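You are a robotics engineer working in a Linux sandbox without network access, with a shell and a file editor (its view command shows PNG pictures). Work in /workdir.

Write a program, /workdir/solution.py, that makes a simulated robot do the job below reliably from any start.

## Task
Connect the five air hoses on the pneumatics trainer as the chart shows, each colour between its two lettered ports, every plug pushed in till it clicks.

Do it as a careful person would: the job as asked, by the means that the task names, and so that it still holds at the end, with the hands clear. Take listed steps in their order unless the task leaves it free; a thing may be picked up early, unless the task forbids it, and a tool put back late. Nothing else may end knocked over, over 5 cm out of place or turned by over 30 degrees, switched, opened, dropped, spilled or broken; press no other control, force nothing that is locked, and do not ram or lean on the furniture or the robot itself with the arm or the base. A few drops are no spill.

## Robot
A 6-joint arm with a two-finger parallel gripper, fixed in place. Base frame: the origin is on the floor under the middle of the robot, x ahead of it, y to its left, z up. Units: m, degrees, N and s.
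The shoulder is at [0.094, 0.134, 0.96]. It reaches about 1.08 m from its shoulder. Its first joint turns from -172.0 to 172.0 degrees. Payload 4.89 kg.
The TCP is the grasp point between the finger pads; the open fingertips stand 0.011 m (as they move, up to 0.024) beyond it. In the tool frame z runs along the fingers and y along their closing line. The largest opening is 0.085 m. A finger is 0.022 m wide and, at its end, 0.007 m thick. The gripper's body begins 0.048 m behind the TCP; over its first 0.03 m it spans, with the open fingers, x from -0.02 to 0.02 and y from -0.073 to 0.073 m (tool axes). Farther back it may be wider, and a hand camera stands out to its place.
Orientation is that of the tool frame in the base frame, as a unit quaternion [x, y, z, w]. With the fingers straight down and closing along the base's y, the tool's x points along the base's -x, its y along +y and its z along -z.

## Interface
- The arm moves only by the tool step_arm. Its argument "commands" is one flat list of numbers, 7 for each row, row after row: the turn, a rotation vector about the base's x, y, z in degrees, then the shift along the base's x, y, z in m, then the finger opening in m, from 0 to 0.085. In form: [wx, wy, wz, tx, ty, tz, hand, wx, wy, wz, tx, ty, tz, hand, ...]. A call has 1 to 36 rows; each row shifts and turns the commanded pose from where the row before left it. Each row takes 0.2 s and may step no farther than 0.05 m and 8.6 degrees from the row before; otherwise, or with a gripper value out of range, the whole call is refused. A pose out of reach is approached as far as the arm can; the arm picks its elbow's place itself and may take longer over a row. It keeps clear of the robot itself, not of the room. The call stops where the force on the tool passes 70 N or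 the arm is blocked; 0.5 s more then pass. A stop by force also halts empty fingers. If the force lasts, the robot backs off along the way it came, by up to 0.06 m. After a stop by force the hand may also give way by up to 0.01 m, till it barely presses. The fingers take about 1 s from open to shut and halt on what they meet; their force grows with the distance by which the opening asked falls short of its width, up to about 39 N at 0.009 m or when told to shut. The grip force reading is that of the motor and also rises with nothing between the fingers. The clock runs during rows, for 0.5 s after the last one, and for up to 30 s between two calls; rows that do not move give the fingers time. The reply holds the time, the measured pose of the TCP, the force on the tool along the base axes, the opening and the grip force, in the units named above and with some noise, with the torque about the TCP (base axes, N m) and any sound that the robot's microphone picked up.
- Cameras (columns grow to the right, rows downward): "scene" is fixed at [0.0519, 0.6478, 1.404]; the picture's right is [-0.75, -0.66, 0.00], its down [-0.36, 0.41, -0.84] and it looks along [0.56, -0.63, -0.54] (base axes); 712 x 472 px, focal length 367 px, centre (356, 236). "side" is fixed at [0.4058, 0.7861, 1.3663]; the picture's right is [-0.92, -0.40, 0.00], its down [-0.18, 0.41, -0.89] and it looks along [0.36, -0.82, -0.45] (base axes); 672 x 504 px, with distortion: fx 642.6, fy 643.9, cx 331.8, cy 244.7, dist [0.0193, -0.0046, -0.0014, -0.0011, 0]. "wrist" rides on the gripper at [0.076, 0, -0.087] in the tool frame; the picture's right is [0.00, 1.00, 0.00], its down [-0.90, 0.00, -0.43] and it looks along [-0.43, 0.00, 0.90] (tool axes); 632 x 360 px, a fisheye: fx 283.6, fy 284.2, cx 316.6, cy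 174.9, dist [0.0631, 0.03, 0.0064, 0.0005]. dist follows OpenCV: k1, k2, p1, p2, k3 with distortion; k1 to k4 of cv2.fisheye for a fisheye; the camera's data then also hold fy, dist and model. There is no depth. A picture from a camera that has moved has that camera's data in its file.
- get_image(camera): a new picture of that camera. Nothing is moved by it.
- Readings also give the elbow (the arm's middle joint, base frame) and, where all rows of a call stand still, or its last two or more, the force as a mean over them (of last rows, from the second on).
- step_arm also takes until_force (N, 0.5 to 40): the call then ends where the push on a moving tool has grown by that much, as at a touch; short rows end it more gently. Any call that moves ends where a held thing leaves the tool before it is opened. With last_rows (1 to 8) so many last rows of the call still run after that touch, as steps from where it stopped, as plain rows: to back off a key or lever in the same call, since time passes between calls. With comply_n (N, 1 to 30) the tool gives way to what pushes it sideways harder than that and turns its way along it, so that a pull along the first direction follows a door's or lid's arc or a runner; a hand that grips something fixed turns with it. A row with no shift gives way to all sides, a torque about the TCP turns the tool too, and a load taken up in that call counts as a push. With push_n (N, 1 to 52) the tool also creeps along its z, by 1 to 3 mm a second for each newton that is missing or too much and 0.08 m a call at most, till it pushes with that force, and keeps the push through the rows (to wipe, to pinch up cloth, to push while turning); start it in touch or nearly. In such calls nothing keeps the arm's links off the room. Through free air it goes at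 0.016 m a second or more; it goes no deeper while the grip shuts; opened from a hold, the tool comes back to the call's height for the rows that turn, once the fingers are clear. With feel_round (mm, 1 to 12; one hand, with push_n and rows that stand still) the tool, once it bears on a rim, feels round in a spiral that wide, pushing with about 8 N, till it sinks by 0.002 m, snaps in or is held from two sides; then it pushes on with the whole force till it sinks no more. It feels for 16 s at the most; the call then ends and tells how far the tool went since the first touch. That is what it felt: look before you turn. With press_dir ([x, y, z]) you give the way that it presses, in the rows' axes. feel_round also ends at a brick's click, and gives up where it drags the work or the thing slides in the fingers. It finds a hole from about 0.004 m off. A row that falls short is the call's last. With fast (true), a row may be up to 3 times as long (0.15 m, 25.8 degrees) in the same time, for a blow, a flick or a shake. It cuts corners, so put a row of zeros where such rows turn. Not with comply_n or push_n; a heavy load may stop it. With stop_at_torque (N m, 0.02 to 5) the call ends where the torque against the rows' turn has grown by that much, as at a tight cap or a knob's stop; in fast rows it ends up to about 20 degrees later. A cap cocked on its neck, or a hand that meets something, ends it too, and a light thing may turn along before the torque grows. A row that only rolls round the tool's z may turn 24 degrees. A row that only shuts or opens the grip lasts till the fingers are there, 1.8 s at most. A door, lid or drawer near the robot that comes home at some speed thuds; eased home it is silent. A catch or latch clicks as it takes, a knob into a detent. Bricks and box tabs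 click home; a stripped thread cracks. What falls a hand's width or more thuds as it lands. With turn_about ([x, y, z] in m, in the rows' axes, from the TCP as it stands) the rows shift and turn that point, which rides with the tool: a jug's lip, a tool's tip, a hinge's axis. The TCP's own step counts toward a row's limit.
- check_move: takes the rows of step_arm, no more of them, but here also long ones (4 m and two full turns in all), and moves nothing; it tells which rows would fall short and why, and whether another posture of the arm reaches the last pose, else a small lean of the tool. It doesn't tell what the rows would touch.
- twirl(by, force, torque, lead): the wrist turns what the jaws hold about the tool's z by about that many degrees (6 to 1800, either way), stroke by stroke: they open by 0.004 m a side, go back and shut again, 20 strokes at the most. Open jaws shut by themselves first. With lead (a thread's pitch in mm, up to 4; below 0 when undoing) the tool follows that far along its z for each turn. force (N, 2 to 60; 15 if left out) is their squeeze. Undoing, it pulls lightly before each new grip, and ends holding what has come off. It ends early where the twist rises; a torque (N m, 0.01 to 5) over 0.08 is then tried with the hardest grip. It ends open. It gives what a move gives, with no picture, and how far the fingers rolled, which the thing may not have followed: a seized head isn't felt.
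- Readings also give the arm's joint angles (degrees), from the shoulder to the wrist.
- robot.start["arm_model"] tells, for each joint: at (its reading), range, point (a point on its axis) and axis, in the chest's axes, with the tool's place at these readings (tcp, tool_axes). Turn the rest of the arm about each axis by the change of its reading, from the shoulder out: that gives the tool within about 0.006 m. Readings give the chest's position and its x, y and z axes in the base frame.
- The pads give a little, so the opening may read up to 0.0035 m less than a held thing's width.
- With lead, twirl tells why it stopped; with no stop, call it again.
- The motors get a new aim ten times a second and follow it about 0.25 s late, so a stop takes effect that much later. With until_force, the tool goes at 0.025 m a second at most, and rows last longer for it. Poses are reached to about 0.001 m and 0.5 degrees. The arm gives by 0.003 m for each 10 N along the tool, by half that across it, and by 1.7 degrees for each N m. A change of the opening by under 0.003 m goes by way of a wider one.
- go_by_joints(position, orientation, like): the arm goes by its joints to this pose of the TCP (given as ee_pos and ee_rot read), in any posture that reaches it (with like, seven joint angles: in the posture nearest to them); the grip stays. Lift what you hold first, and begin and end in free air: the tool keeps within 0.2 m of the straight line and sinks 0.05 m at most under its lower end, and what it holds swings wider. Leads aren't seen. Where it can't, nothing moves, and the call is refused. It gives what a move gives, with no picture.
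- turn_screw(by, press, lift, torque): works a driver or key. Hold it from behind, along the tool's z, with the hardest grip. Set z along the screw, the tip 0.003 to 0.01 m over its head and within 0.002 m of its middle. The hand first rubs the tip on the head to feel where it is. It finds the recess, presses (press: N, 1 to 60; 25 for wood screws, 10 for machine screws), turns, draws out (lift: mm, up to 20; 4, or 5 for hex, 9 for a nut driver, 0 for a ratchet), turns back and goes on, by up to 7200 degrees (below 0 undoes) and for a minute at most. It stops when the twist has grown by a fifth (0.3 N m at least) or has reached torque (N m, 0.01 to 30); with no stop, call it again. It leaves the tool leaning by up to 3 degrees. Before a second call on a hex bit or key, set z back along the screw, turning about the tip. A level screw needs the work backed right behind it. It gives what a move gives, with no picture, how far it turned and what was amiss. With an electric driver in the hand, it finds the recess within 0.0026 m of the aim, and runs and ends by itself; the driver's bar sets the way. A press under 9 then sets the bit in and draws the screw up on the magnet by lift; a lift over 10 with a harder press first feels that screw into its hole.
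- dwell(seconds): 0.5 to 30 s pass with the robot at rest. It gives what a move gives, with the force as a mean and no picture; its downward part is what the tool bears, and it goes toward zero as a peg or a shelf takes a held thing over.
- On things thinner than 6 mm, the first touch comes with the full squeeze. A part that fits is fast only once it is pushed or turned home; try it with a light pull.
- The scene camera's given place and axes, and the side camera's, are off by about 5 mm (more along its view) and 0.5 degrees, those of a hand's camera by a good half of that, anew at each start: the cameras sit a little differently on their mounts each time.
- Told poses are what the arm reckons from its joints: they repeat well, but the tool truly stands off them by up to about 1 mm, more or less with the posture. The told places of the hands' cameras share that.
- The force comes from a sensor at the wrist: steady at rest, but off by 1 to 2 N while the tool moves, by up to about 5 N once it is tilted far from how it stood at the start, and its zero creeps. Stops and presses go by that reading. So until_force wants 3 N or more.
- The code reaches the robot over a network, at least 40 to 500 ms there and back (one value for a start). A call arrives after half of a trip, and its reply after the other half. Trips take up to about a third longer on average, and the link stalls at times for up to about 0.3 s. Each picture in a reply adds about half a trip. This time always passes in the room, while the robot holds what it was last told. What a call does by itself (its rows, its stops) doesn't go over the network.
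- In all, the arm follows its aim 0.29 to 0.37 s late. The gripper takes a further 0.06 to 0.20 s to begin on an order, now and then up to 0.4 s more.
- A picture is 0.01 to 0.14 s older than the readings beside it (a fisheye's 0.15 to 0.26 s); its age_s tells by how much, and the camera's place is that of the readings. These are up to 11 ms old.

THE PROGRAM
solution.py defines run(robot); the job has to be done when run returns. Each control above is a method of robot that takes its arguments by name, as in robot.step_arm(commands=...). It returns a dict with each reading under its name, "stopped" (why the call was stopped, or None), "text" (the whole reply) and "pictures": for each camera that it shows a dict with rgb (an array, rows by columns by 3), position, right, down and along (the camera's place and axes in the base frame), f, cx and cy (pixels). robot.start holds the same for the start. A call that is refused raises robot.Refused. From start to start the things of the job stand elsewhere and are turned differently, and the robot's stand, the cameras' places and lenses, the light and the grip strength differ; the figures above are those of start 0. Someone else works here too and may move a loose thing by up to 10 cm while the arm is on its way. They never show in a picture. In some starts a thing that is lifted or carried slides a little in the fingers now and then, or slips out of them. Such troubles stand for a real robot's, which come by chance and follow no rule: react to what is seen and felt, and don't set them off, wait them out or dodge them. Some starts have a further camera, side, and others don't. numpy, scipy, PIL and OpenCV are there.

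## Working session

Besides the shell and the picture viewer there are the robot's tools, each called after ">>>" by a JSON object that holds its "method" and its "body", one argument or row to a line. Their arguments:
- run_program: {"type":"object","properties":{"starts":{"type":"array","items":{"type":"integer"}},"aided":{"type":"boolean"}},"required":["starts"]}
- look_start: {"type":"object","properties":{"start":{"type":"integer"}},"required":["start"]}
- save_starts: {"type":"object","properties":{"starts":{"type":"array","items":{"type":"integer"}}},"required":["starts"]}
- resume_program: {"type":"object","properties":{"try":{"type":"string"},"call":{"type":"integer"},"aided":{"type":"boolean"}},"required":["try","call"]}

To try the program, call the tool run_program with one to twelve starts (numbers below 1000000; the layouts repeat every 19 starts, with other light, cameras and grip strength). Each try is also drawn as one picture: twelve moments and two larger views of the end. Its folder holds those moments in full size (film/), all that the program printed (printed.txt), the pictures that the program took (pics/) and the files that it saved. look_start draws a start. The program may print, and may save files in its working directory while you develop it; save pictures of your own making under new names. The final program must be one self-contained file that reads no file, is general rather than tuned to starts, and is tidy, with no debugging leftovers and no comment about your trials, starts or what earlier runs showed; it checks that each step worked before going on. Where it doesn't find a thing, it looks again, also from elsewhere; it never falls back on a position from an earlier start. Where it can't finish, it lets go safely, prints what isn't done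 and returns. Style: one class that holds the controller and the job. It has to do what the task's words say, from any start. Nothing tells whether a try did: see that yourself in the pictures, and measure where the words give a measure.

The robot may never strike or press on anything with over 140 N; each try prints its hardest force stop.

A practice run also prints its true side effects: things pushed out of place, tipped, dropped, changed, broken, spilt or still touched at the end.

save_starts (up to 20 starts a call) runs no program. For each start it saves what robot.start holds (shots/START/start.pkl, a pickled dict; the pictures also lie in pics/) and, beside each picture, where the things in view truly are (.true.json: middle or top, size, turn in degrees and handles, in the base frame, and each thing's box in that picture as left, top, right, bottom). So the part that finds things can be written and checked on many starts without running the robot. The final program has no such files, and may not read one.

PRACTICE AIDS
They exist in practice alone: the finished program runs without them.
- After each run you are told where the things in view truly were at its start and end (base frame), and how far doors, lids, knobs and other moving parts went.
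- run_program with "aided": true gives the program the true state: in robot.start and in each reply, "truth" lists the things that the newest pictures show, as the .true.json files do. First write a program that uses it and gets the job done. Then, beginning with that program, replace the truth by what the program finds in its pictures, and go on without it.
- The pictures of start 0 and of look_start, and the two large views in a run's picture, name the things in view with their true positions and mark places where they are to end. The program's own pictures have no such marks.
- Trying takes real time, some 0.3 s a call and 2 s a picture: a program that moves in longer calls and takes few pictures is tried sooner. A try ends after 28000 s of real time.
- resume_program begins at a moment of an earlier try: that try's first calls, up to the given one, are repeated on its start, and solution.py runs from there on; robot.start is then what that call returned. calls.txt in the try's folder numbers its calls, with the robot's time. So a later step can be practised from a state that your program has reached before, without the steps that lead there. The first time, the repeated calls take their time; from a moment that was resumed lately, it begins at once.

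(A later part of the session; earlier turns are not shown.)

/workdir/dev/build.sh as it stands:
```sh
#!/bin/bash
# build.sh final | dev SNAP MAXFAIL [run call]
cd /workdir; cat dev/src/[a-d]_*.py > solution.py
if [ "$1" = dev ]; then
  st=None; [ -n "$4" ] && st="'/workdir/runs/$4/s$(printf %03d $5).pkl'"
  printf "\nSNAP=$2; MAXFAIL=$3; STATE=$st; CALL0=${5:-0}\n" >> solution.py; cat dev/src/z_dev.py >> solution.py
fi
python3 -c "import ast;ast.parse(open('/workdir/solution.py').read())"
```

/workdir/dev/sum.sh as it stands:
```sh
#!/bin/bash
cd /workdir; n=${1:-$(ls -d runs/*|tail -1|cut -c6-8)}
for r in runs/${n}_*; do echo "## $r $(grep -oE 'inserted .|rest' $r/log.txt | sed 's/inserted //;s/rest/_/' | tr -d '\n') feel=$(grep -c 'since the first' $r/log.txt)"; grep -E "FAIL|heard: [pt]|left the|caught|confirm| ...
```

```bash
cd /workdir && dev/sum.sh 014; grep -E "seat" runs/014_*/log.txt | cut -c1-120; cat dev/mock.py
```

```text
## runs/014_start1 __JCBHDK_FG_A_E feel=3
[68 124s] !!! FAIL the fingers met something beside the plug
[439 1018s] confirm 0.6666666666666666 6
[459 1056s] inspect [ 0.0002 -0.0003  0.0007  0.0374] 22
## runs/014_start12 JCB_HD_KFG_AE feel=10
[195 450s] !!! FAIL the plug did not click into port H
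[209 480s] inspect [0.0001 0.0001 0.0005 0.1588] 16
[433 1025s] confirm 0.5 6
[453 1063s] inspect [0.0007 0.0002 0.0006 0.1866] 22
## runs/014_start17 _JCBHDKFGAE feel=0
[348 767s] confirm 0.6666666666666666 6
[369 805s] inspect [0.0007 0.0001 0.0002 0.1085] 19
## runs/014_start4 _JC_B_H_DK_FGAE feel=3
[265 668s] confirm 0.6 5
[423 1064s] inspect [ 0.0006 -0.0001  0.0002  0.0516] 21
runs/014_start1/log.txt:[459 1056s] seat J [1.   1.05 0.91]
runs/014_start1/log.txt:[459 1056s] seat C [0.79 0.83 0.96]
runs/014_start1/log.txt:[459 1056s] seat B [0.66 0.88 0.71]
runs/014_start1/log.txt:[459 1056s] seat H [1.   0.9  0.77]
runs/014_start1/log.txt:[459 1056s] seat D [0.97 0.75 0.8 ]
runs/014_start1/log.txt:[459 1056s] seat K [0.97 1.08 0.93]
runs/014_start1/log.txt:[459 1056s] seat F [0.99 0.86 0.76]
runs/014_start1/log.txt:[459 1056s] seat G [0.87 0.89 0.66]
runs/014_start1/log.txt:[459 1056s] seat A [0.8  1.04 0.96]
runs/014_start1/log.txt:[459 1056s] seat E [1.05 0.99 0.95]
runs/014_start12/log.txt:[209 480s] seat J [0.97 0.92 0.92]
runs/014_start12/log.txt:[209 480s] seat C [0.96 0.95 0.97]
runs/014_start12/log.txt:[209 480s] seat B [0.75 0.77 0.54]
runs/014_start12/log.txt:[453 1063s] seat J [1.01 0.97 0.82]
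runs/014_start12/log.txt:[453 1063s] seat C [0.93 0.99 0.94]
runs/014_start12/log.txt:[453 1063s] seat B [0.63 0.75 0.52]
runs/014_start12/log.txt:[453 1063s] seat H [1.   0.89 0.9 ]
runs/014_start12/log.txt:[453 1063s] seat D [1.06 0.78 0.89]
runs/014_start12/log.txt:[453 1063s] seat K [1.07 0.99 0.97]
runs/014_start12/log.txt:[453 1063s] seat F [1.02 0.98 0.81]
runs/014_start12/log.txt:[453 1063s] seat G [0.97 1.   0.85]
runs/014_start12/log.txt:[453 1063s] seat A [1.03 1.   0.92]
runs/014_start12/log.txt:[453 1063s] seat E [1.06 0.99 0.97]
runs/014_start17/log.txt:[369 805s] seat J [0.99 0.91 0.87]
runs/014_start17/log.txt:[369 805s] seat C [0.94 0.73 0.95]
runs/014_start17/log.txt:[369 805s] seat B [0.71 0.75 0.62]
runs/014_start17/log.txt:[369 805s] seat H [0.86 0.82 0.73]
runs/014_start17/log.txt:[369 805s] seat D [1.06 0.67 0.89]
runs/014_start17/log.txt:[369 805s] seat K [0.92 1.07 0.94]
runs/014_start17/log.txt:[369 805s] seat F [1.03 0.98 0.84]
runs/014_start17/log.txt:[369 805s] seat G [0.89 0.93 0.68]
runs/014_start17/log.txt:[369 805s] seat A [0.72 1.02 0.91]
runs/014_start17/log.txt:[369 805s] seat E [1.03 0.96 0.92]
runs/014_start4/log.txt:[423 1064s] seat J [1.   0.96 0.82]
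runs/014_start4/log.txt:[423 1064s] seat C [1.04 1.   0.96]
runs/014_start4/log.txt:[423 1064s] seat B [0.55 0.65 0.57]
runs/014_start4/log.txt:[423 1064s] seat H [1.   0.83 0.65]
runs/014_start4/log.txt:[423 1064s] seat D [1.05 0.95 0.92]
runs/014_start4/log.txt:[423 1064s] seat K [0.98 1.02 0.94]
runs/014_start4/log.txt:[423 1064s] seat F [1.   0.94 0.89]
runs/014_start4/log.txt:[423 1064s] seat G [1.02 0.91 0.86]
runs/014_start4/log.txt:[423 1064s] seat A [0.97 0.98 0.93]
runs/014_start4/log.txt:[423 1064s] seat E [0.97 0.92 0.91]
import pickle,json,glob,sys,time,inspect as I,collections
for f in sorted(glob.glob('/workdir/dev/src/[a-d]_*.py')): exec(compile(open(f).read(),f,'exec'))
np.set_printoptions(precision=3,suppress=True)
trace_hose=lambda *a:[]; fit_plug=lambda v,c,ce,ax,**k:(ce,ax); plug_score=lambda *a:[1.0]; fit_trainer=lambda v,p,m,**k:(p,m,99)
class R:
    class Refused(Exception): pass
    def __init__(s,n):
        s.start=pickle.load(open(f'/workdir/shots/{n}/start.pkl','rb')); s.p=np.array(s.start['ee_pos']); s.R=Rotation.from_quat(s.start['ee_rot']); s.bad=collections.Counter(); s.worst={}; s.rows=0
    def step_arm(s,commands,**k):
        who=[f.function for f in I.stack(0)[2:6] if f.function not in('move','creep','send','travel')][0]
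        for r in np.reshape(commands,(-1,7)):
            assert length(r[:3])<=8.6 and length(r[3:6])<=0.05,(who,r)
            s.p=s.p+r[3:6]; s.R=Rotation.from_rotvec(r[:3],degrees=True)*s.R; s.rows+=1
            if s.job.trainer is not None and s.rows%2:
                c=s.job.clearance((s.p,s.R.as_matrix()),s.job.opening)
                if c<(-0.0065 if who in('pick','set_fingers') else -0.001): s.bad[who]+=1; s.bad[who]==1 and c==-1 and sys.stderr.write(f'  {who} {s.job.story[-4:]} {s.p} {s.R.as_matrix()[:,2]}\n'); s.worst[who]=round(float(min(s.worst.get(who,0),c)),3)
        return dict(ee_pos=s.p,ee_rot=s.R.as_quat(),width=max(r[6],0.014),stopped=None,wrist_force=[0,0,0])
class J(HoseJob):
    def log(s,*a):
        if a[0]=='rest': s.story+='_'
        if V and a[0] in ('rest','tail') and len(s.story)<V: sys.stderr.write(f'  {a} {[s.from_trainer(p.centre)[:2] for p in s.W if s.from_trainer(p.centre)[1]*a[-1 if a[0]=="tail" else 1][1]>0]}\n'.replace('array',''))
    def look(s): return SimpleNamespace(origin=s.pose[0]+s.pose[1]@CAMERA_IN_HAND)
    def find_trainer(s):
        s.move((s.arm.base+(0.55,0.1,0.24),hand_axes(0,12))); s.trainer=s.T; s.table=0.85; return []
    def read_chart(s):
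        s.circuit={'red':['E','A'],'yellow':['F','G'],'blue':['H','B'],'green':['J','C'],'orange':['K','D']}
        ax=turn(Z,s.T[3]); s.chart=[make_box(s.on_trainer(0.135,0,0),ax@turn(Y,30),(-0.006,0.02),(-0.218,0.218),(0,0.325))]; return []
    def take_in(s,views):
        s.views=views; s.sighted=[make_rod(p.colour,p.centre.copy(),p.axis.copy()) for p in s.W]
        for c in HUES:
            s.litter[c][:]=False
            for p in s.W:
                if p.colour==c:
                    s.whereabouts[c]=p.centre,p.axis
                    for t in np.arange(-0.14,0.02,0.002):
                        i=((p.centre+t*p.axis)[:2]-s.corner)/CELL; w=3 if t>-0.02 else 1; i=i.astype(int); s.litter[c][i[0]-w:i[0]+w,i[1]-w:i[1]+w]=True
    def confirm_trainer(s,v): pass
    def check_grip(s,v): pass
    def inspect(s): s.in_doubt=False
    def hanging_plug(s,c): return s.pose[0]+(0.07,0,-0.29)
    def pick(s,g):
        super().pick(g); s.W.remove(min(s.W,key=lambda p:length(p.centre-g.rod.centre))) if 0 else s.W.pop(int(np.argmin([length(p.centre-g.rod.centre) for p in s.W]))); s.story+=f' {g.style[0]}'
        g.centre=(g.rod.centre-grip_pose(g.rod.centre,g.rod.axis,*g.style)[0])@s.pose[1]
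    def lay_tail(s,port):
        c=s.held.rod.colour; super().lay_tail(port); s.W=[p for p in s.W if p.colour!=c]+[make_rod(c,*s.whereabouts[c])]
    def lay_down(s):
        c=s.held.rod.colour; super().lay_down(); s.W.append(make_rod(c,*s.whereabouts[c]))
    def push_home(s,port,w):
        if FAIL and port not in s.failed: s.nf+=1; (s.nf%4==0) and s.failed.add(port); return False
        s.story+=port; return True
import os; V=int(os.environ.get('V',0)); FAIL=int(sys.argv[1])
for n in map(int,sys.argv[2:]):
    T={}
    for f in glob.glob(f'/workdir/shots/{n}/**/*.true.json',recursive=True):
        d=json.load(open(f)); d=d if isinstance(d,list) else [v for v in d.values() if isinstance(v,list)][0]
        for t in d: T[t['name'],tuple(t['centre'])]=t
    tr=[t for k,t in T.items() if 'trainer' in k[0]]
    tr=tr or {2:[dict(centre=[.701,-.06],yaw=-94)],12:[dict(centre=[.747,-.102],yaw=-90)]}.get(n)
    if not tr:
        ys=[k[1] for k in T if 'hose plug' in k[0]]; ys=np.array(ys); y=(ys[ys[:,1]>0,1].min()+ys[ys[:,1]<0,1].max())/2; tr=[dict(centre=[ys[:,0].mean()+0.01,y],yaw=-90)]
    r=R(n); j=J(r); r.job=j; j.story=''; j.failed=set(); j.nf=0; j.T=np.array([*tr[0]['centre'][:2],0.85,tr[0]['yaw']+90]); j.W=[]
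    for c in HUES:
        P=np.array([k[1] for k in T if k[0]==c+' hose plug']); H=[k[1] for k in T if k[0]==c+' air hose']
        ax=unit((P.mean(0)-H[0])*(1,1,0)) if H else -X
        j.W+=[make_rod(c,np.array([*p[:2],0.8565]),ax) for p in P]
    t=time.time(); out=[]; print_=print; print=lambda *a:out.append(a[0]); j.run(); print=print_
    print(n,j.T[:2],j.story,r.worst,dict(r.bad),set(o for o in out if 'All five' not in o and 'not click' not in o) or '',f'{time.time()-t:.0f}s',flush=True)
```

```bash
cd /workdir && ls runs/014_start12 | grep -v pkl; ls runs/014_start12/film | head -20; grep -E "true-held|marks" runs/014_*/log.txt | cut -c10-110 | awk 'NR<=400' | sed 's/log.txt://' | head -60
```

```text
calls.txt
film
film.png
log.txt
pics
printed.txt
solution.py
00_0s.png
01_36s.png
02_85s.png
03_113s.png
04_164s.png
05_239s.png
06_344s.png
07_485s.png
08_680s.png
09_801s.png
10_947s.png
11_1063s.png
start1/[111 224s] true-held [-0.8  0.2  0.4] 1
start1/[111 224s] marks [-0.6 -0.3 -0.1]
start1/[140 291s] true-held [-0.2 -0.5  0.1] 0
start1/[140 291s] marks [-0.4 -0.8 -0.1]
start1/[172 368s] true-held [-0.7  0.   0.4] 1
start1/[172 368s] marks [-0.7 -1.2 -0.9]
start1/[202 451s] true-held [ 2.  -1.1 -0.2] 1
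start1/[202 451s] marks [-0.2 -0.5 -0.8]
start1/[240 551s] true-held [-0.1 -0.3  0.5] 1
start1/[240 551s] marks [-1.1 -1.7 -1.4]
start1/[268 613s] true-held [-1.3 -0.1  0.4] 1
start1/[268 613s] marks [-0.5 -0.6 -0. ]
start1/[317 729s] true-held [-1.2 -0.8  0.5] 2
start1/[317 729s] marks [-0.6 -0.2  0.2]
start1/[347 794s] true-held [ 1.7 -0.5  0.3] 1
start1/[347 794s] marks [-0.2 -0.3 -0.4]
start1/[393 916s] true-held [-0.1  0.2  0.1] 0
start1/[393 916s] marks [-0.1 -0.3 -0. ]
start1/[442 1023s] true-held [ 0.1 -0.3  0.7] 0
start1/[442 1023s] marks [-0.7 -0.6 -0.3]
start12/[52 109s] true-held [-1.5 -0.3 -0.6] 7
start12/[52 109s] marks [-0.1 -0.5 -0.2]
start12/[80 175s] true-held [ 0.8 -1.5 -0. ] 3
start12/[80 175s] marks [-0.6 -1.3 -1.2]
start12/[123 282s] true-held [-0.4 -1.  -1.4] 1
start12/[123 282s] marks [ 0.2 -0.3  0. ]
start12/[151 341s] true-held [ 1.  -1.4 -0.8] 1
start12/[151 341s] marks [0.7 0.2 0.5]
start12/[164 379s] true-held [ 2.8 -1.9 -1. ] 14
start12/[164 379s] marks [ 0.7  0.6 -0.9]
start12/[177 407s] true-held [ 2.9 -1.  -0.1] 14
start12/[177 407s] marks [ 0.4  0.1 -1.3]
start12/[189 433s] true-held [ 3.  -1.9  0.1] 14
start12/[189 433s] marks [ 0.3  0.1 -1.3]
start12/[227 523s] true-held [-0.3 -0.6 -0.9] 1
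start12/[227 523s] marks [0.4 0.3 0.4]
start12/[259 599s] true-held [-1.2 -1.  -0.7] 3
start12/[259 599s] marks [-0.2 -0.5 -0.1]
start12/[305 700s] true-held [ 1.7 -0.2 -1.1] 4
start12/[305 700s] marks [-0.4 -1.1 -1.1]
start12/[334 778s] true-held [-0.  -0.3 -0.3] 5
start12/[334 778s] marks [-0.6 -1.9 -1.8]
start12/[360 844s] true-held [ 0.2 -0.3 -1.6] 2
start12/[360 844s] marks [0.1 0.1 0.2]
start12/[409 971s] true-held [-0.   0.1 -0.5] 0
start12/[409 971s] marks [-0.1 -0.7 -0.2]
start12/[436 1030s] true-held [-0.3 -0.8 -0.7] 1
start12/[436 1030s] marks [ 0.2 -0.   0.2]
start17/[64 130s] true-held [-0.1 -0.3  1.8] 1
start17/[64 130s] marks [-0.5 -0.5 -0.5]
start17/[92 195s] true-held [-0.8  0.7  2.6] 4
start17/[92 195s] marks [-0.8 -0.6 -0.7]
start17/[136 297s] true-held [ 0.1 -0.3  1.9] 1
start17/[136 297s] marks [-0.6 -1.2 -0.7]
start17/[170 369s] true-held [-0.3  0.1  1.6] 1
start17/[170 369s] marks [-0.8 -1.4 -1.3]
start17/[201 444s] true-held [-0.1  0.5  2.4] 1
start17/[201 444s] marks [-0.8 -1.1 -0.6]
start17/[230 505s] true-held [-0.5  0.   1.3] 1
start17/[230 505s] marks [-0.3 -0.5 -0.1]
```

View /workdir/runs/014_start12/film.png

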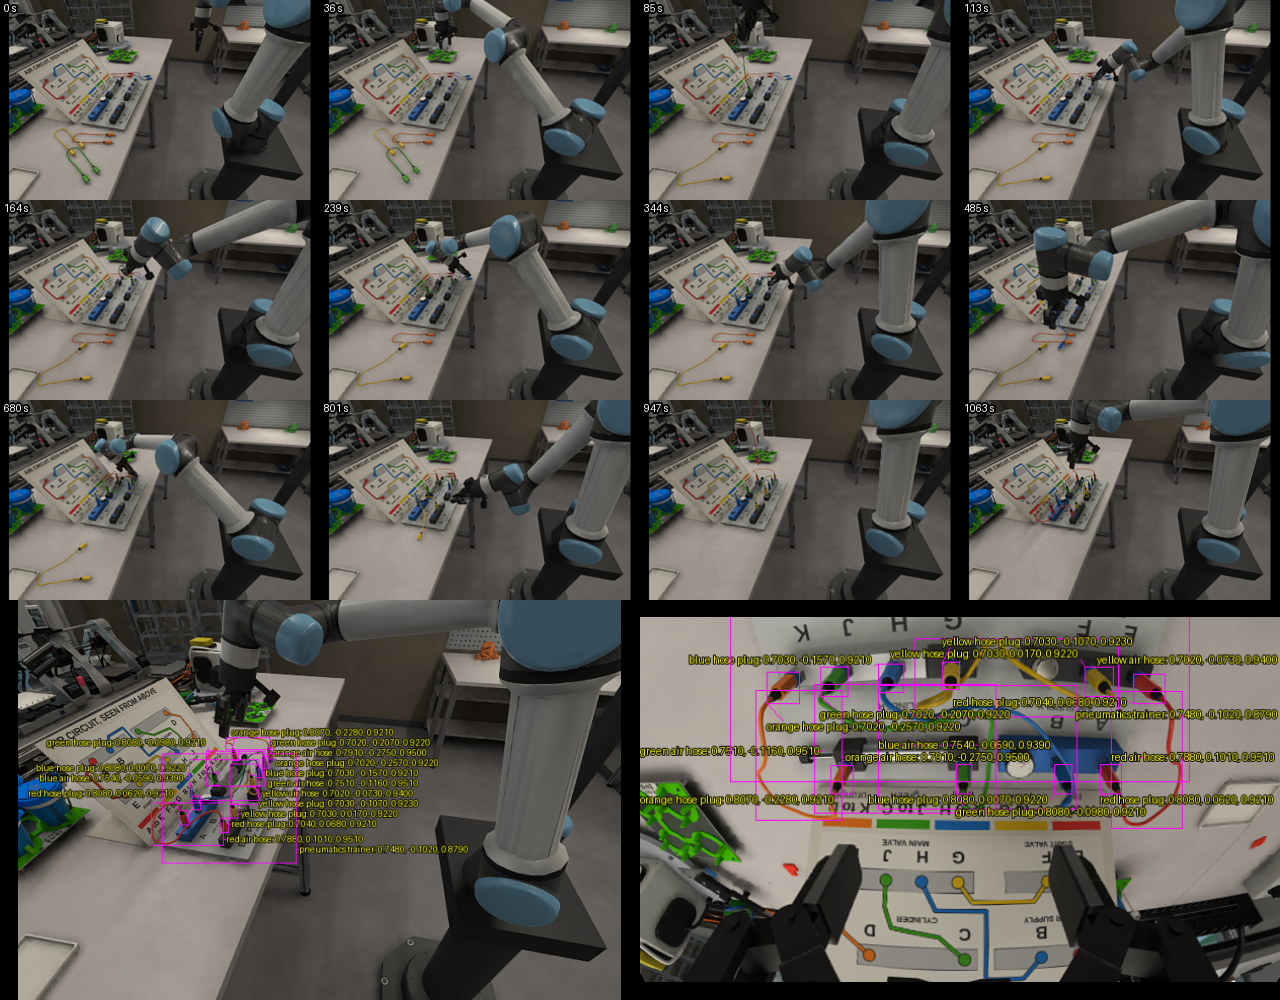

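```bash
cd /workdir && dev/build.sh dev 1 8 && df -h . | tail -1 && du -sh runs
```

```text
/dev/vda        252G  3.4G   78G   5% /
1.9G	runs
```

>>> {"method": "run_program", "body": {
  "starts": [19,24,25,26,27,29,30,32,33,34,21,22],
  "aided": true
}}

```text
start 19: the program ran to its end; ended at 999 s after 470 calls; force stops 0; side effects: pallet tipped; picture: runs/015_start19/film.png
truly, at the start (base frame, m): red air hose middle [0.888, -0.385, 0.853]; red hose plug middle [0.813, -0.322, 0.856], turned -16.0 degrees; red hose plug middle [0.794, -0.357, 0.856], turned 130.0 degrees; yellow air hose middle [0.883, 0.214, 0.853]; yellow hose plug middle [0.812, 0.278, 0.856], turned 147.0 degrees; yellow hose plug middle [0.792, 0.254, 0.856], turned 133.0 degrees; blue air hose middle [0.857, -0.501, 0.853]; blue hose plug middle [0.773, -0.449, 0.856], turned 123.0 degrees; blue hose plug middle [0.761, -0.487, 0.856], turned 176.0 degrees; green air hose middle [0.888, 0.321, 0.853]; green hose plug middle [0.799, 0.368, 0.856], turned 165.0 degrees; green hose plug middle [0.794, 0.331, 0.856], turned 101.0 degrees; orange air hose middle [0.772, 0.226, 0.853]; orange hose plug middle [0.684, 0.276, 0.856], turned 131.0 degrees; orange hose plug middle [0.676, 0.236, 0.856], turned 173.0 degrees; pneumatics trainer middle [0.735, -0.063, 0.879], turned -85.0 degrees
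truly, at the end (base frame, m): red air hose middle [0.757, 0.14, 0.967]; red hose plug middle [0.676, 0.102, 0.921], turned -71.0 degrees; red hose plug middle [0.781, 0.106, 0.922], turned -84.0 degrees; yellow air hose middle [0.725, -0.012, 0.974]; yellow hose plug middle [0.69, -0.072, 0.922], turned -55.0 degrees; yellow hose plug middle [0.68, 0.052, 0.921], turned 5.0 degrees; blue air hose middle [0.739, -0.03, 0.96]; blue hose plug middle [0.785, 0.051, 0.921], turned 7.0 degrees; blue hose plug middle [0.696, -0.122, 0.921], turned -69.0 degrees; green air hose middle [0.784, -0.13, 0.958]; green hose plug middle [0.7, -0.172, 0.922], turned -25.0 degrees; green hose plug middle [0.794, -0.053, 0.921], turned 34.0 degrees; orange air hose middle [0.789, -0.235, 0.944]; orange hose plug middle [0.806, -0.183, 0.921], turned 50.0 degrees; orange hose plug middle [0.704, -0.222, 0.921], turned 50.0 degrees; pneumatics trainer middle [0.735, -0.063, 0.879], turned -85.0 degrees
All five hoses are connected.
filled 10 fails 0 real 1117

start 24: the program ran to its end; ended at 897 s after 375 calls; force stops 0; side effects: none; picture: runs/015_start24/film.png
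truly, at the start (base frame, m): red air hose middle [0.803, -0.329, 0.853]; red hose plug middle [0.708, -0.301, 0.856], turned 179.0 degrees; red hose plug middle [0.705, -0.341, 0.856], turned 153.0 degrees; yellow air hose middle [0.729, 0.242, 0.853]; yellow hose plug middle [0.632, 0.255, 0.856], turned -170.0 degrees; yellow hose plug middle [0.634, 0.215, 0.856], turned 178.0 degrees; blue air hose middle [0.751, -0.457, 0.853]; blue hose plug middle [0.665, -0.411, 0.856], turned 163.0 degrees; blue hose plug middle [0.654, -0.449, 0.856], turned -175.0 degrees; green air hose middle [0.895, 0.382, 0.853]; green hose plug middle [0.8, 0.41, 0.856], turned 119.0 degrees; green hose plug middle [0.815, 0.372, 0.856], turned -95.0 degrees; orange air hose middle [0.882, 0.199, 0.853]; orange hose plug middle [0.785, 0.215, 0.856], turned 180.0 degrees; orange hose plug middle [0.787, 0.175, 0.856], turned 177.0 degrees; pneumatics trainer middle [0.753, -0.063, 0.879], turned -90.0 degrees
truly, at the end (base frame, m): red air hose middle [0.792, 0.143, 0.958]; red hose plug middle [0.709, 0.107, 0.921], turned -75.0 degrees; red hose plug middle [0.815, 0.101, 0.923], turned -5.0 degrees; yellow air hose middle [0.745, -0.014, 0.951]; yellow hose plug middle [0.709, 0.057, 0.921], turned 28.0 degrees; yellow hose plug middle [0.708, -0.068, 0.921], turned 77.0 degrees; blue air hose middle [0.774, -0.042, 0.984]; blue hose plug middle [0.813, 0.046, 0.922], turned 27.0 degrees; blue hose plug middle [0.708, -0.118, 0.921], turned 165.0 degrees; green air hose middle [0.778, -0.109, 0.944]; green hose plug middle [0.813, -0.059, 0.921], turned -91.0 degrees; green hose plug middle [0.707, -0.168, 0.921], turned -2.0 degrees; orange air hose middle [0.791,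 -0.227, 0.937]; orange hose plug middle [0.708, -0.218, 0.922], turned -103.0 degrees; orange hose plug middle [0.812, -0.189, 0.921], turned 44.0 degrees; pneumatics trainer middle [0.753, -0.063, 0.879], turned -90.0 degrees
All five hoses are connected.
filled 10 fails 0 real 1072

start 25: the program ran to its end; ended at 897 s after 393 calls; force stops 0; side effects: none; picture: runs/015_start25/film.png
truly, at the start (base frame, m): red air hose middle [0.851, -0.239, 0.853]; red hose plug middle [0.756, -0.212, 0.856], turned 179.0 degrees; red hose plug middle [0.754, -0.252, 0.856], turned 154.0 degrees; yellow air hose middle [0.845, 0.38, 0.853]; yellow hose plug middle [0.748, 0.4, 0.856], turned 179.0 degrees; yellow hose plug middle [0.748, 0.36, 0.856], turned 175.0 degrees; blue air hose middle [0.783, -0.288, 0.853]; blue hose plug middle [0.689, -0.26, 0.856], turned 175.0 degrees; blue hose plug middle [0.686, -0.3, 0.856], turned -164.0 degrees; green air hose middle [0.876, 0.483, 0.853]; green hose plug middle [0.777, 0.5, 0.856], turned 144.0 degrees; green hose plug middle [0.794, 0.464, 0.856], turned -80.0 degrees; orange air hose middle [0.794, 0.282, 0.853]; orange hose plug middle [0.7, 0.313, 0.856], turned 175.0 degrees; orange hose plug middle [0.696, 0.273, 0.856], turned 168.0 degrees
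truly, at the end (base frame, m): red air hose middle [0.809, 0.187, 1.004]; red hose plug middle [0.861, 0.192, 0.922], turned -2.0 degrees; red hose plug middle [0.756, 0.202, 0.922], turned 101.0 degrees; yellow air hose middle [0.795, 0.085, 0.969]; yellow hose plug middle [0.75, 0.027, 0.922], turned -62.0 degrees; yellow hose plug middle [0.755, 0.152, 0.921], turned -4.0 degrees; blue air hose middle [0.791, 0.083, 0.959]; blue hose plug middle [0.747, -0.023, 0.921], turned -49.0 degrees; blue hose plug middle [0.859, 0.137, 0.922], turned -1.0 degrees; green air hose middle [0.832, -0.037, 0.959]; green hose plug middle [0.745, -0.073, 0.921], turned 25.0 degrees; green hose plug middle [0.854, 0.032, 0.922], turned 25.0 degrees; orange air hose middle [0.832, -0.144, 0.96]; orange hose plug middle [0.849, -0.097, 0.921], turned 47.0 degrees; orange hose plug middle [0.743, -0.123, 0.921], turned 59.0 degrees; pneumatics trainer middle [0.794, 0.03, 0.879], turned -92.0 degrees
All five hoses are connected.
filled 10 fails 0 real 1000

start 26: the program ran to its end; ended at 836 s after 384 calls; force stops 0; side effects: none; picture: runs/015_start26/film.png
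truly, at the start (base frame, m): red air hose middle [0.684, -0.201, 0.853]; red hose plug middle [0.594, -0.161, 0.856], turned 171.0 degrees; red hose plug middle [0.586, -0.2, 0.856], turned 145.0 degrees; yellow air hose middle [0.83, 0.483, 0.853]; yellow hose plug middle [0.733, 0.499, 0.857], turned -179.0 degrees; yellow hose plug middle [0.735, 0.46, 0.856], turned 176.0 degrees; blue air hose middle [0.715, -0.348, 0.853]; blue hose plug middle [0.639, -0.286, 0.856], turned 152.0 degrees; blue hose plug middle [0.62, -0.321, 0.856], turned 174.0 degrees; green air hose middle [0.674, 0.516, 0.853]; green hose plug middle [0.592, 0.555, 0.856], turned -169.0 degrees; green hose plug middle [0.584, 0.516, 0.856], turned 164.0 degrees; orange air hose middle [0.803, 0.332, 0.853]; orange hose plug middle [0.72, 0.382, 0.856], turned 162.0 degrees; orange hose plug middle [0.704, 0.345, 0.856], turned 156.0 degrees
truly, at the end (base frame, m): red air hose middle [0.737, 0.272, 0.929]; red hose plug middle [0.766, 0.254, 0.921], turned -30.0 degrees; red hose plug middle [0.66, 0.26, 0.922], turned 105.0 degrees; yellow air hose middle [0.702, 0.143, 0.973]; yellow hose plug middle [0.661, 0.084, 0.921], turned -62.0 degrees; yellow hose plug middle [0.661, 0.209, 0.921], turned 1.0 degrees; blue air hose middle [0.702, 0.139, 0.957]; blue hose plug middle [0.66, 0.035, 0.922], turned -74.0 degrees; blue hose plug middle [0.766, 0.199, 0.921], turned 2.0 degrees; green air hose middle [0.72, 0.059, 0.942]; green hose plug middle [0.765, 0.094, 0.922], turned 153.0 degrees; green hose plug middle [0.66, -0.015, 0.921], turned 0.0 degrees; orange air hose middle [0.743, -0.072, 0.993]; orange hose plug middle [0.765, -0.036, 0.921], turned 43.0 degrees; orange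 hose plug middle [0.66, -0.066, 0.922], turned 74.0 degrees; pneumatics trainer middle [0.706, 0.089, 0.879], turned -90.0 degrees
All five hoses are connected.
filled 10 fails 0 real 953

start 27: the program ran to its end; ended at 1103 s after 440 calls; force stops 0; side effects: none; picture: runs/015_start27/film.png
truly, at the start (base frame, m): red air hose middle [0.917, -0.324, 0.853]; red hose plug middle [0.821, -0.303, 0.856], turned -177.0 degrees; red hose plug middle [0.82, -0.343, 0.856], turned 157.0 degrees; yellow air hose middle [0.895, 0.28, 0.853]; yellow hose plug middle [0.798, 0.3, 0.856], turned 179.0 degrees; yellow hose plug middle [0.798, 0.26, 0.856], turned 175.0 degrees; blue air hose middle [0.913, -0.497, 0.853]; blue hose plug middle [0.845, -0.426, 0.856], turned 145.0 degrees; blue hose plug middle [0.822, -0.459, 0.856], turned 166.0 degrees; green air hose middle [0.976, 0.376, 0.853]; green hose plug middle [0.876, 0.392, 0.856], turned 135.0 degrees; green hose plug middle [0.887, 0.354, 0.856], turned -149.0 degrees; orange air hose middle [0.895, 0.21, 0.853]; orange hose plug middle [0.798, 0.23, 0.856], turned 179.0 degrees; orange hose plug middle [0.798, 0.19, 0.856], turned 175.0 degrees
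truly, at the end (base frame, m): red air hose middle [0.871, 0.148, 0.968]; red hose plug middle [0.901, 0.108, 0.921], turned -27.0 degrees; red hose plug middle [0.796, 0.108, 0.921], turned 108.0 degrees; yellow air hose middle [0.794, -0.026, 0.934]; yellow hose plug middle [0.798, 0.058, 0.921], turned 3.0 degrees; yellow hose plug middle [0.805, -0.067, 0.921], turned 99.0 degrees; blue air hose middle [0.854, -0.014, 0.953]; blue hose plug middle [0.807, -0.116, 0.921], turned -99.0 degrees; blue hose plug middle [0.904, 0.053, 0.921], turned 5.0 degrees; green air hose middle [0.866, -0.092, 0.935]; green hose plug middle [0.91, -0.052, 0.922], turned 170.0 degrees; green hose plug middle [0.81, -0.166, 0.921], turned 4.0 degrees; orange air hose middle [0.898, -0.223, 0.938]; orange hose plug middle [0.813, -0.217, 0.921], turned -103.0 degrees; orange hose plug middle [0.916, -0.181, 0.921], turned -12.0 degrees; pneumatics trainer middle [0.85, -0.059, 0.879], turned -87.0 degrees
All five hoses are connected.
filled 10 fails 0 real 1239

start 29: the program ran to its end; ended at 1032 s after 395 calls; force stops 0; side effects: none; picture: runs/015_start29/film.png
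truly, at the start (base frame, m): red air hose middle [0.764, -0.182, 0.853]; red hose plug middle [0.668, -0.16, 0.856], turned -178.0 degrees; red hose plug middle [0.667, -0.2, 0.856], turned 156.0 degrees; yellow air hose middle [0.795, 0.429, 0.853]; yellow hose plug middle [0.698, 0.45, 0.856], turned 179.0 degrees; yellow hose plug middle [0.698, 0.41, 0.856], turned 175.0 degrees; blue air hose middle [0.848, -0.289, 0.853]; blue hose plug middle [0.75, -0.293, 0.856], turned -166.0 degrees; blue hose plug middle [0.76, -0.332, 0.856], turned -145.0 degrees; green air hose middle [0.841, 0.511, 0.853]; green hose plug middle [0.744, 0.523, 0.856], turned 173.0 degrees; green hose plug middle [0.747, 0.483, 0.856], turned 171.0 degrees; orange air hose middle [0.895, 0.384, 0.853]; orange hose plug middle [0.797, 0.384, 0.856], turned -167.0 degrees; orange hose plug middle [0.805, 0.345, 0.856], turned -174.0 degrees
truly, at the end (base frame, m): red air hose middle [0.805, 0.297, 0.96]; red hose plug middle [0.722, 0.263, 0.921], turned -76.0 degrees; red hose plug middle [0.827, 0.257, 0.921], turned -31.0 degrees; yellow air hose middle [0.763, 0.149, 0.979]; yellow hose plug middle [0.721, 0.088, 0.924], turned -44.0 degrees; yellow hose plug middle [0.721, 0.212, 0.922], turned 27.0 degrees; blue air hose middle [0.758, 0.143, 0.96]; blue hose plug middle [0.826, 0.201, 0.922], turned 29.0 degrees; blue hose plug middle [0.72, 0.038, 0.922], turned 112.0 degrees; green air hose middle [0.801, 0.021, 0.965]; green hose plug middle [0.719, -0.012, 0.921], turned -1.0 degrees; green hose plug middle [0.825, 0.096, 0.921], turned 24.0 degrees; orange air hose middle [0.799, -0.072, 0.934]; orange hose plug middle [0.718, -0.062, 0.922], turned -108.0 degrees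; orange hose plug middle [0.823, -0.034, 0.921], turned 43.0 degrees; pneumatics trainer middle [0.765, 0.092, 0.879], turned -91.0 degrees
All five hoses are connected.
filled 10 fails 0 real 1128

start 30: the program ran to its end; ended at 988 s after 481 calls; force stops 0; side effects: none; picture: runs/015_start30/film.png
truly, at the start (base frame, m): red air hose middle [0.748, -0.329, 0.853]; red hose plug middle [0.652, -0.311, 0.856], turned -176.0 degrees; red hose plug middle [0.652, -0.351, 0.856], turned 158.0 degrees; yellow air hose middle [0.745, 0.279, 0.853]; yellow hose plug middle [0.648, 0.3, 0.856], turned 179.0 degrees; yellow hose plug middle [0.648, 0.26, 0.856], turned 175.0 degrees; blue air hose middle [0.793, -0.435, 0.853]; blue hose plug middle [0.707, -0.389, 0.856], turned 163.0 degrees; blue hose plug middle [0.696, -0.427, 0.856], turned -175.0 degrees; green air hose middle [0.853, 0.36, 0.853]; green hose plug middle [0.767, 0.411, 0.856], turned 95.0 degrees; green hose plug middle [0.758, 0.372, 0.856], turned 158.0 degrees; orange air hose middle [0.711, 0.206, 0.853]; orange hose plug middle [0.613, 0.219, 0.856], turned -174.0 degrees; orange hose plug middle [0.616, 0.179, 0.856], turned 178.0 degrees; pneumatics trainer middle [0.7, -0.068, 0.879], turned -91.0 degrees
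truly, at the end (base frame, m): red air hose middle [0.74, 0.126, 0.986]; red hose plug middle [0.658, 0.103, 0.921], turned -76.0 degrees; red hose plug middle [0.763, 0.095, 0.921], turned -58.0 degrees; yellow air hose middle [0.695, -0.008, 0.982]; yellow hose plug middle [0.656, -0.072, 0.921], turned -61.0 degrees; yellow hose plug middle [0.658, 0.052, 0.921], turned 0.0 degrees; blue air hose middle [0.691, -0.012, 0.968]; blue hose plug middle [0.655, -0.122, 0.921], turned 44.0 degrees; blue hose plug middle [0.762, 0.04, 0.921], turned -1.0 degrees; green air hose middle [0.74, -0.138, 0.951]; green hose plug middle [0.654, -0.172, 0.921], turned -1.0 degrees; green hose plug middle [0.761, -0.065, 0.922], turned -3.0 degrees; orange air hose middle [0.734, -0.246, 0.968]; orange hose plug middle [0.653, -0.223, 0.921], turned -106.0 degrees; orange hose plug middle [0.758, -0.194, 0.921], turned 12.0 degrees; pneumatics trainer middle [0.7, -0.068, 0.879], turned -91.0 degrees
blue hose: the plug has slid in the fingers; trying again
yellow hose: the fingers did not close on it alone; trying again
yellow hose: the fingers met something beside the plug; trying again
All five hoses are connected.
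filled 10 fails 3 real 1183

start 32: the program ran to its end; ended at 1279 s after 552 calls; force stops 0; side effects: none; picture: runs/015_start32/film.png
truly, at the start (base frame, m): red air hose middle [0.946, -0.202, 0.853]; red hose plug middle [0.846, -0.198, 0.856], turned -176.0 degrees; red hose plug middle [0.857, -0.236, 0.856], turned -156.0 degrees; yellow air hose middle [0.845, 0.38, 0.853]; yellow hose plug middle [0.748, 0.4, 0.856], turned 179.0 degrees; yellow hose plug middle [0.748, 0.36, 0.856], turned 175.0 degrees; blue air hose middle [0.87, -0.336, 0.853]; blue hose plug middle [0.789, -0.28, 0.856], turned 157.0 degrees; blue hose plug middle [0.774, -0.317, 0.856], turned 178.0 degrees; green air hose middle [0.832, 0.466, 0.853]; green hose plug middle [0.74, 0.499, 0.856], turned 161.0 degrees; green hose plug middle [0.734, 0.459, 0.856], turned 159.0 degrees; orange air hose middle [0.877, 0.295, 0.853]; orange hose plug middle [0.783, 0.326, 0.856], turned 175.0 degrees; orange hose plug middle [0.779, 0.286, 0.856], turned 168.0 degrees; pneumatics trainer middle [0.802, 0.045, 0.879], turned -88.0 degrees
truly, at the end (base frame, m): red air hose middle [0.835, 0.249, 0.963]; red hose plug middle [0.752, 0.213, 0.922], turned -47.0 degrees; red hose plug middle [0.856, 0.211, 0.921], turned -27.0 degrees; yellow air hose middle [0.796, 0.099, 0.971]; yellow hose plug middle [0.756, 0.039, 0.921], turned -44.0 degrees; yellow hose plug middle [0.753, 0.163, 0.921], turned 5.0 degrees; blue air hose middle [0.799, 0.096, 0.96]; blue hose plug middle [0.858, 0.156, 0.921], turned 2.0 degrees; blue hose plug middle [0.758, -0.011, 0.921], turned 139.0 degrees; green air hose middle [0.819, 0.016, 0.934]; green hose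 plug middle [0.862, 0.051, 0.922], turned -146.0 degrees; green hose plug middle [0.76, -0.061, 0.921], turned 2.0 degrees; orange air hose middle [0.846, -0.118, 0.939]; orange hose plug middle [0.866, -0.078, 0.921], turned 47.0 degrees; orange hose plug middle [0.762, -0.112, 0.922], turned 101.0 degrees; pneumatics trainer middle [0.802, 0.045, 0.879], turned -88.0 degrees
orange hose: the fingers met something beside the plug; trying again
yellow hose: the fingers met something beside the plug; trying again
yellow hose: the fingers met something beside the plug; trying again
All five hoses are connected.
filled 10 fails 3 real 1368

start 33: the program ran to its end; ended at 872 s after 398 calls; force stops 0; side effects: none; picture: runs/015_start33/film.png
truly, at the start (base frame, m): red air hose middle [0.844, -0.375, 0.853]; red hose plug middle [0.746, -0.37, 0.856], turned -167.0 degrees; red hose plug middle [0.752, -0.41, 0.857], turned -170.0 degrees; yellow air hose middle [0.795, 0.229, 0.853]; yellow hose plug middle [0.698, 0.25, 0.856], turned 179.0 degrees; yellow hose plug middle [0.698, 0.21, 0.856], turned 175.0 degrees; blue air hose middle [0.754, -0.43, 0.853]; blue hose plug middle [0.666, -0.387, 0.856], turned 116.0 degrees; blue hose plug middle [0.678, -0.426, 0.856], turned -85.0 degrees; green air hose middle [0.754, 0.299, 0.853]; green hose plug middle [0.671, 0.351, 0.856], turned 148.0 degrees; green hose plug middle [0.657, 0.314, 0.856], turned 146.0 degrees; orange air hose middle [0.798, 0.151, 0.853]; orange hose plug middle [0.702, 0.173, 0.856], turned -179.0 degrees; orange hose plug middle [0.701, 0.133, 0.856], turned 173.0 degrees; pneumatics trainer middle [0.74, -0.109, 0.879], turned -94.0 degrees
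truly, at the end (base frame, m): red air hose middle [0.762, 0.051, 1.006]; red hose plug middle [0.812, 0.051, 0.921], turned -34.0 degrees; red hose plug middle [0.708, 0.064, 0.923], turned 133.0 degrees; yellow air hose middle [0.739, -0.056, 0.973]; yellow hose plug middle [0.694, -0.11, 0.922], turned -64.0 degrees; yellow hose plug middle [0.704, 0.014, 0.921], turned -5.0 degrees; blue air hose middle [0.774, -0.111, 0.962]; blue hose plug middle [0.691, -0.16, 0.921], turned -51.0 degrees; blue hose plug middle [0.808, -0.005, 0.921], turned -5.0 degrees; green air hose middle [0.775, -0.176, 0.943]; green hose plug middle [0.687, -0.21, 0.921], turned -4.0 degrees; green hose plug middle [0.8, -0.109, 0.921], turned -6.0 degrees; orange air hose middle [0.77, -0.284, 0.952]; orange hose plug middle [0.79, -0.238, 0.921], turned 40.0 degrees; orange hose plug middle [0.683, -0.261, 0.921], turned 71.0 degrees; pneumatics trainer middle [0.74, -0.109, 0.879], turned -94.0 degrees
blue hose: the fingers did not close on it alone; trying again
All five hoses are connected.
filled 10 fails 1 real 1005

start 34: the program ran to its end; ended at 1064 s after 489 calls; force stops 0; side effects: none; picture: runs/015_start34/film.png
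truly, at the start (base frame, m): red air hose middle [0.715, -0.218, 0.853]; red hose plug middle [0.616, -0.217, 0.856], turned -162.0 degrees; red hose plug middle [0.625, -0.256, 0.856], turned -171.0 degrees; yellow air hose middle [0.816, 0.416, 0.854]; yellow hose plug middle [0.72, 0.399, 0.856], turned -92.0 degrees; yellow hose plug middle [0.736, 0.355, 0.857], turned 24.0 degrees; blue air hose middle [0.801, -0.293, 0.853]; blue hose plug middle [0.706, -0.318, 0.856], turned -154.0 degrees; blue hose plug middle [0.724, -0.354, 0.856], turned -132.0 degrees; green air hose middle [0.697, 0.442, 0.853]; green hose plug middle [0.6, 0.452, 0.856], turned 5.0 degrees; green hose plug middle [0.604, 0.412, 0.856], turned 7.0 degrees; orange air hose middle [0.758, 0.358, 0.853]; orange hose plug middle [0.663, 0.331, 0.856], turned 166.0 degrees; orange hose plug middle [0.682, 0.295, 0.856], turned -170.0 degrees; pneumatics trainer middle [0.699, 0.027, 0.879], turned -92.0 degrees
truly, at the end (base frame, m): red air hose middle [0.745, 0.23, 0.96]; red hose plug middle [0.66, 0.198, 0.921], turned -76.0 degrees; red hose plug middle [0.765, 0.19, 0.921], turned -31.0 degrees; yellow air hose middle [0.699, 0.083, 0.967]; yellow hose plug middle [0.654, 0.024, 0.922], turned -60.0 degrees; yellow hose plug middle [0.658, 0.148, 0.921], turned -2.0 degrees; blue air hose middle [0.693, 0.08, 0.961]; blue hose plug middle [0.653, -0.026, 0.922], turned -43.0 degrees; blue hose plug middle [0.763, 0.135, 0.921], turned 0.0 degrees; green air hose middle [0.715, -0.053, 0.969]; green hose plug middle [0.759, 0.03, 0.921], turned -167.0 degrees; green hose plug middle [0.651, -0.077, 0.922], turned 22.0 degrees; orange air hose middle [0.723, -0.115, 0.936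]; orange hose plug middle [0.649, -0.126, 0.922], turned -136.0 degrees; orange hose plug middle [0.755, -0.1, 0.922], turned 72.0 degrees; pneumatics trainer middle [0.699, 0.027, 0.879], turned -92.0 degrees
All five hoses are connected.
filled 10 fails 0 real 1238

start 21: the program ran to its end; ended at 1429 s after 694 calls; force stops 0; side effects: none; picture: runs/015_start21/film.png
truly, at the start (base frame, m): red air hose middle [0.695, -0.309, 0.853]; red hose plug middle [0.596, -0.313, 0.856], turned -159.0 degrees; red hose plug middle [0.607, -0.351, 0.856], turned -168.0 degrees; yellow air hose middle [0.851, 0.326, 0.853]; yellow hose plug middle [0.756, 0.352, 0.856], turned 180.0 degrees; yellow hose plug middle [0.754, 0.312, 0.857], turned 176.0 degrees; blue air hose middle [0.758, -0.416, 0.853]; blue hose plug middle [0.67, -0.374, 0.856], turned 166.0 degrees; blue hose plug middle [0.661, -0.412, 0.856], turned -173.0 degrees; green air hose middle [0.681, 0.304, 0.854]; green hose plug middle [0.592, 0.343, 0.856], turned -148.0 degrees; green hose plug middle [0.584, 0.303, 0.856], turned 119.0 degrees; orange air hose middle [0.709, 0.24, 0.853]; orange hose plug middle [0.611, 0.253, 0.856], turned 176.0 degrees; orange hose plug middle [0.614, 0.214, 0.856], turned 177.0 degrees
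truly, at the end (base frame, m): red air hose middle [0.753, 0.141, 0.958]; red hose plug middle [0.668, 0.113, 0.922], turned -80.0 degrees; red hose plug middle [0.772, 0.1, 0.921], turned -34.0 degrees; yellow air hose middle [0.701, -0.006, 0.973]; yellow hose plug middle [0.656, -0.062, 0.921], turned -49.0 degrees; yellow hose plug middle [0.664, 0.062, 0.921], turned -5.0 degrees; blue air hose middle [0.608, -0.222, 0.898]; blue hose plug middle [0.666, -0.345, 0.857], turned 49.0 degrees; blue hose plug middle [0.632, -0.108, 0.884], turned -177.0 degrees; green air hose middle [0.678, -0.098, 0.939]; green hose plug middle [0.65, -0.162, 0.922], turned -153.0 degrees; green hose plug middle [0.761, -0.059, 0.922], turned 31.0 degrees; orange air hose middle [0.732, -0.235, 0.947]; orange hose plug middle [0.753, -0.189, 0.921], turned 25.0 degrees; orange hose plug middle [0.647, -0.212, 0.921], turned 71.0 degrees; pneumatics trainer middle [0.701, -0.06, 0.879], turned -94.0 degrees
the green plug has come out of port J
Not done: no plug in B, H
filled 8 fails 0 real 1768

start 22: the program ran to its end; ended at 913 s after 423 calls; force stops 0; side effects: none; picture: runs/015_start22/film.png
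truly, at the start (base frame, m): red air hose middle [0.741, -0.347, 0.853]; red hose plug middle [0.645, -0.324, 0.856], turned -79.0 degrees; red hose plug middle [0.644, -0.364, 0.856], turned 156.0 degrees; yellow air hose middle [0.841, 0.315, 0.853]; yellow hose plug middle [0.748, 0.349, 0.856], turned 174.0 degrees; yellow hose plug middle [0.743, 0.311, 0.856], turned 180.0 degrees; blue air hose middle [0.807, -0.413, 0.853]; blue hose plug middle [0.712, -0.434, 0.856], turned -156.0 degrees; blue hose plug middle [0.728, -0.471, 0.856], turned -134.0 degrees; green air hose middle [0.734, 0.278, 0.853]; green hose plug middle [0.659, 0.341, 0.856], turned 167.0 degrees; green hose plug middle [0.64, 0.306, 0.856], turned 139.0 degrees; orange air hose middle [0.833, 0.233, 0.853]; orange hose plug middle [0.736, 0.219, 0.856], turned 86.0 degrees; orange hose plug middle [0.75, 0.181, 0.856], turned -166.0 degrees; pneumatics trainer middle [0.688, -0.07, 0.879], turned -90.0 degrees
truly, at the end (base frame, m): red air hose middle [0.725, 0.135, 0.961]; red hose plug middle [0.642, 0.101, 0.921], turned -76.0 degrees; red hose plug middle [0.748, 0.096, 0.921], turned -30.0 degrees; yellow air hose middle [0.602, -0.037, 0.948]; yellow hose plug middle [0.643, 0.05, 0.921], turned 1.0 degrees; yellow hose plug middle [0.643, -0.075, 0.922], turned 120.0 degrees; blue air hose middle [0.693, -0.031, 0.984]; blue hose plug middle [0.748, 0.04, 0.921], turned 2.0 degrees; blue hose plug middle [0.643, -0.124, 0.921], turned 106.0 degrees; green air hose middle [0.705, -0.098, 0.935]; green hose plug middle [0.748, -0.065, 0.921], turned 149.0 degrees; green hose plug middle [0.644, -0.174, 0.921], turned 0.0 degrees; orange air hose middle [0.728, -0.235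, 0.938]; orange hose plug middle [0.644, -0.225, 0.922], turned -136.0 degrees; orange hose plug middle [0.749, -0.194, 0.921], turned 12.0 degrees; pneumatics trainer middle [0.688, -0.07, 0.879], turned -90.0 degrees
yellow hose: the plug did not click into port F; trying again
All five hoses are connected.
filled 10 fails 1 real 1128
```

```bash
cd /workdir; dev/sum.sh 015
```

```text
## runs/015_start19 _JC___BHD_K_FG__AE feel=1
[450 962s] confirm 0.6666666666666666 6
[470 998s] inspect [0.0005 0.0003 0.0002 0.0722] 23
## runs/015_start21 J____CJ________D_K_FGAE________ feel=3
[138 295s]    > ['heard: pop'] [-0.9, -0.3, -0.4]
[171 371s] inspect [0.     0.0002 0.0005 0.0428] 12
[534 1140s] confirm 0.6666666666666666 6
[694 1428s] inspect [ 0.0001 -0.0001  0.001   0.1227] 21
## runs/015_start22 J_CBHDK_FGAE feel=8
[208 450s] confirm 0.6 5
[284 620s] !!! FAIL the plug did not click into port F
[297 641s] inspect [0.0004 0.0001 0.0002 0.0746] 15
[353 765s] caught 0 0 [ 0.2 -0.5 -0.5]
[405 881s] confirm 0.6666666666666666 6
[423 912s] inspect [0.0003 0.0002 0.0008 0.0752] 21
## runs/015_start24 _J_CBH_DKFGAE feel=8
[357 860s] confirm 0.6666666666666666 6
[375 896s] inspect [0.0007 0.0002 0.0007 0.158 ] 19
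## runs/015_start25 __JCBHDK_FGAE feel=3
[393 897s] inspect [0.0007 0.0005 0.0004 0.1054] 22
## runs/015_start26 JCBHDK_FGAE feel=0
[384 835s] inspect [ 0.0005  0.0005 -0.0005  0.027 ] 17
## runs/015_start27 _J_C_BH_DK_FG_AE feel=6
[234 608s] confirm 0.6666666666666666 6
[440 1102s] inspect [0.0005 0.0004 0.0003 0.1563] 23
## runs/015_start29 __JCBH_DKFGAE feel=6
[374 988s] confirm 0.6666666666666666 6
[395 1031s] inspect [ 0.0005 -0.0001  0.0007  0.1293] 21
## runs/015_start30 __JC_B___H_DK_FGAE feel=5
[181 373s] !!! FAIL the plug has slid in the fingers
[327 676s]    > ['stopped in row 2: the held thing left the tool; the commanded pose is '] [0.4, 0.5, -1.7]
[327 678s] !!! FAIL the fingers did not close on it alone
[339 696s] !!! FAIL the fingers met something beside the plug
[461 953s] confirm 0.6666666666666666 6
[481 988s] inspect [ 0.0003  0.0001 -0.0001  0.1031] 25
## runs/015_start32 __JC_BH_D_K____FG_A_E feel=6
[267 609s] !!! FAIL the fingers met something beside the plug
[336 767s] !!! FAIL the fingers met something beside the plug
[347 789s] !!! FAIL the fingers met something beside the plug
[552 1278s] inspect [ 0.001  -0.0001  0.0003 -0.0207] 19
## runs/015_start33 JCBHD_KFG__AE feel=3
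[132 285s] !!! FAIL the fingers did not close on it alone
[398 872s] inspect [ 0.0006 -0.0001  0.0005  0.0361] 23
## runs/015_start34 J_______BHDKFGAE__C feel=5
[367 805s]    > ['heard: thud'] [-1.2, 0.6, 0.2]
[401 888s] confirm 0.6666666666666666 6
[489 1064s] inspect [0.0007 0.0003 0.0006 0.035 ] 23
```

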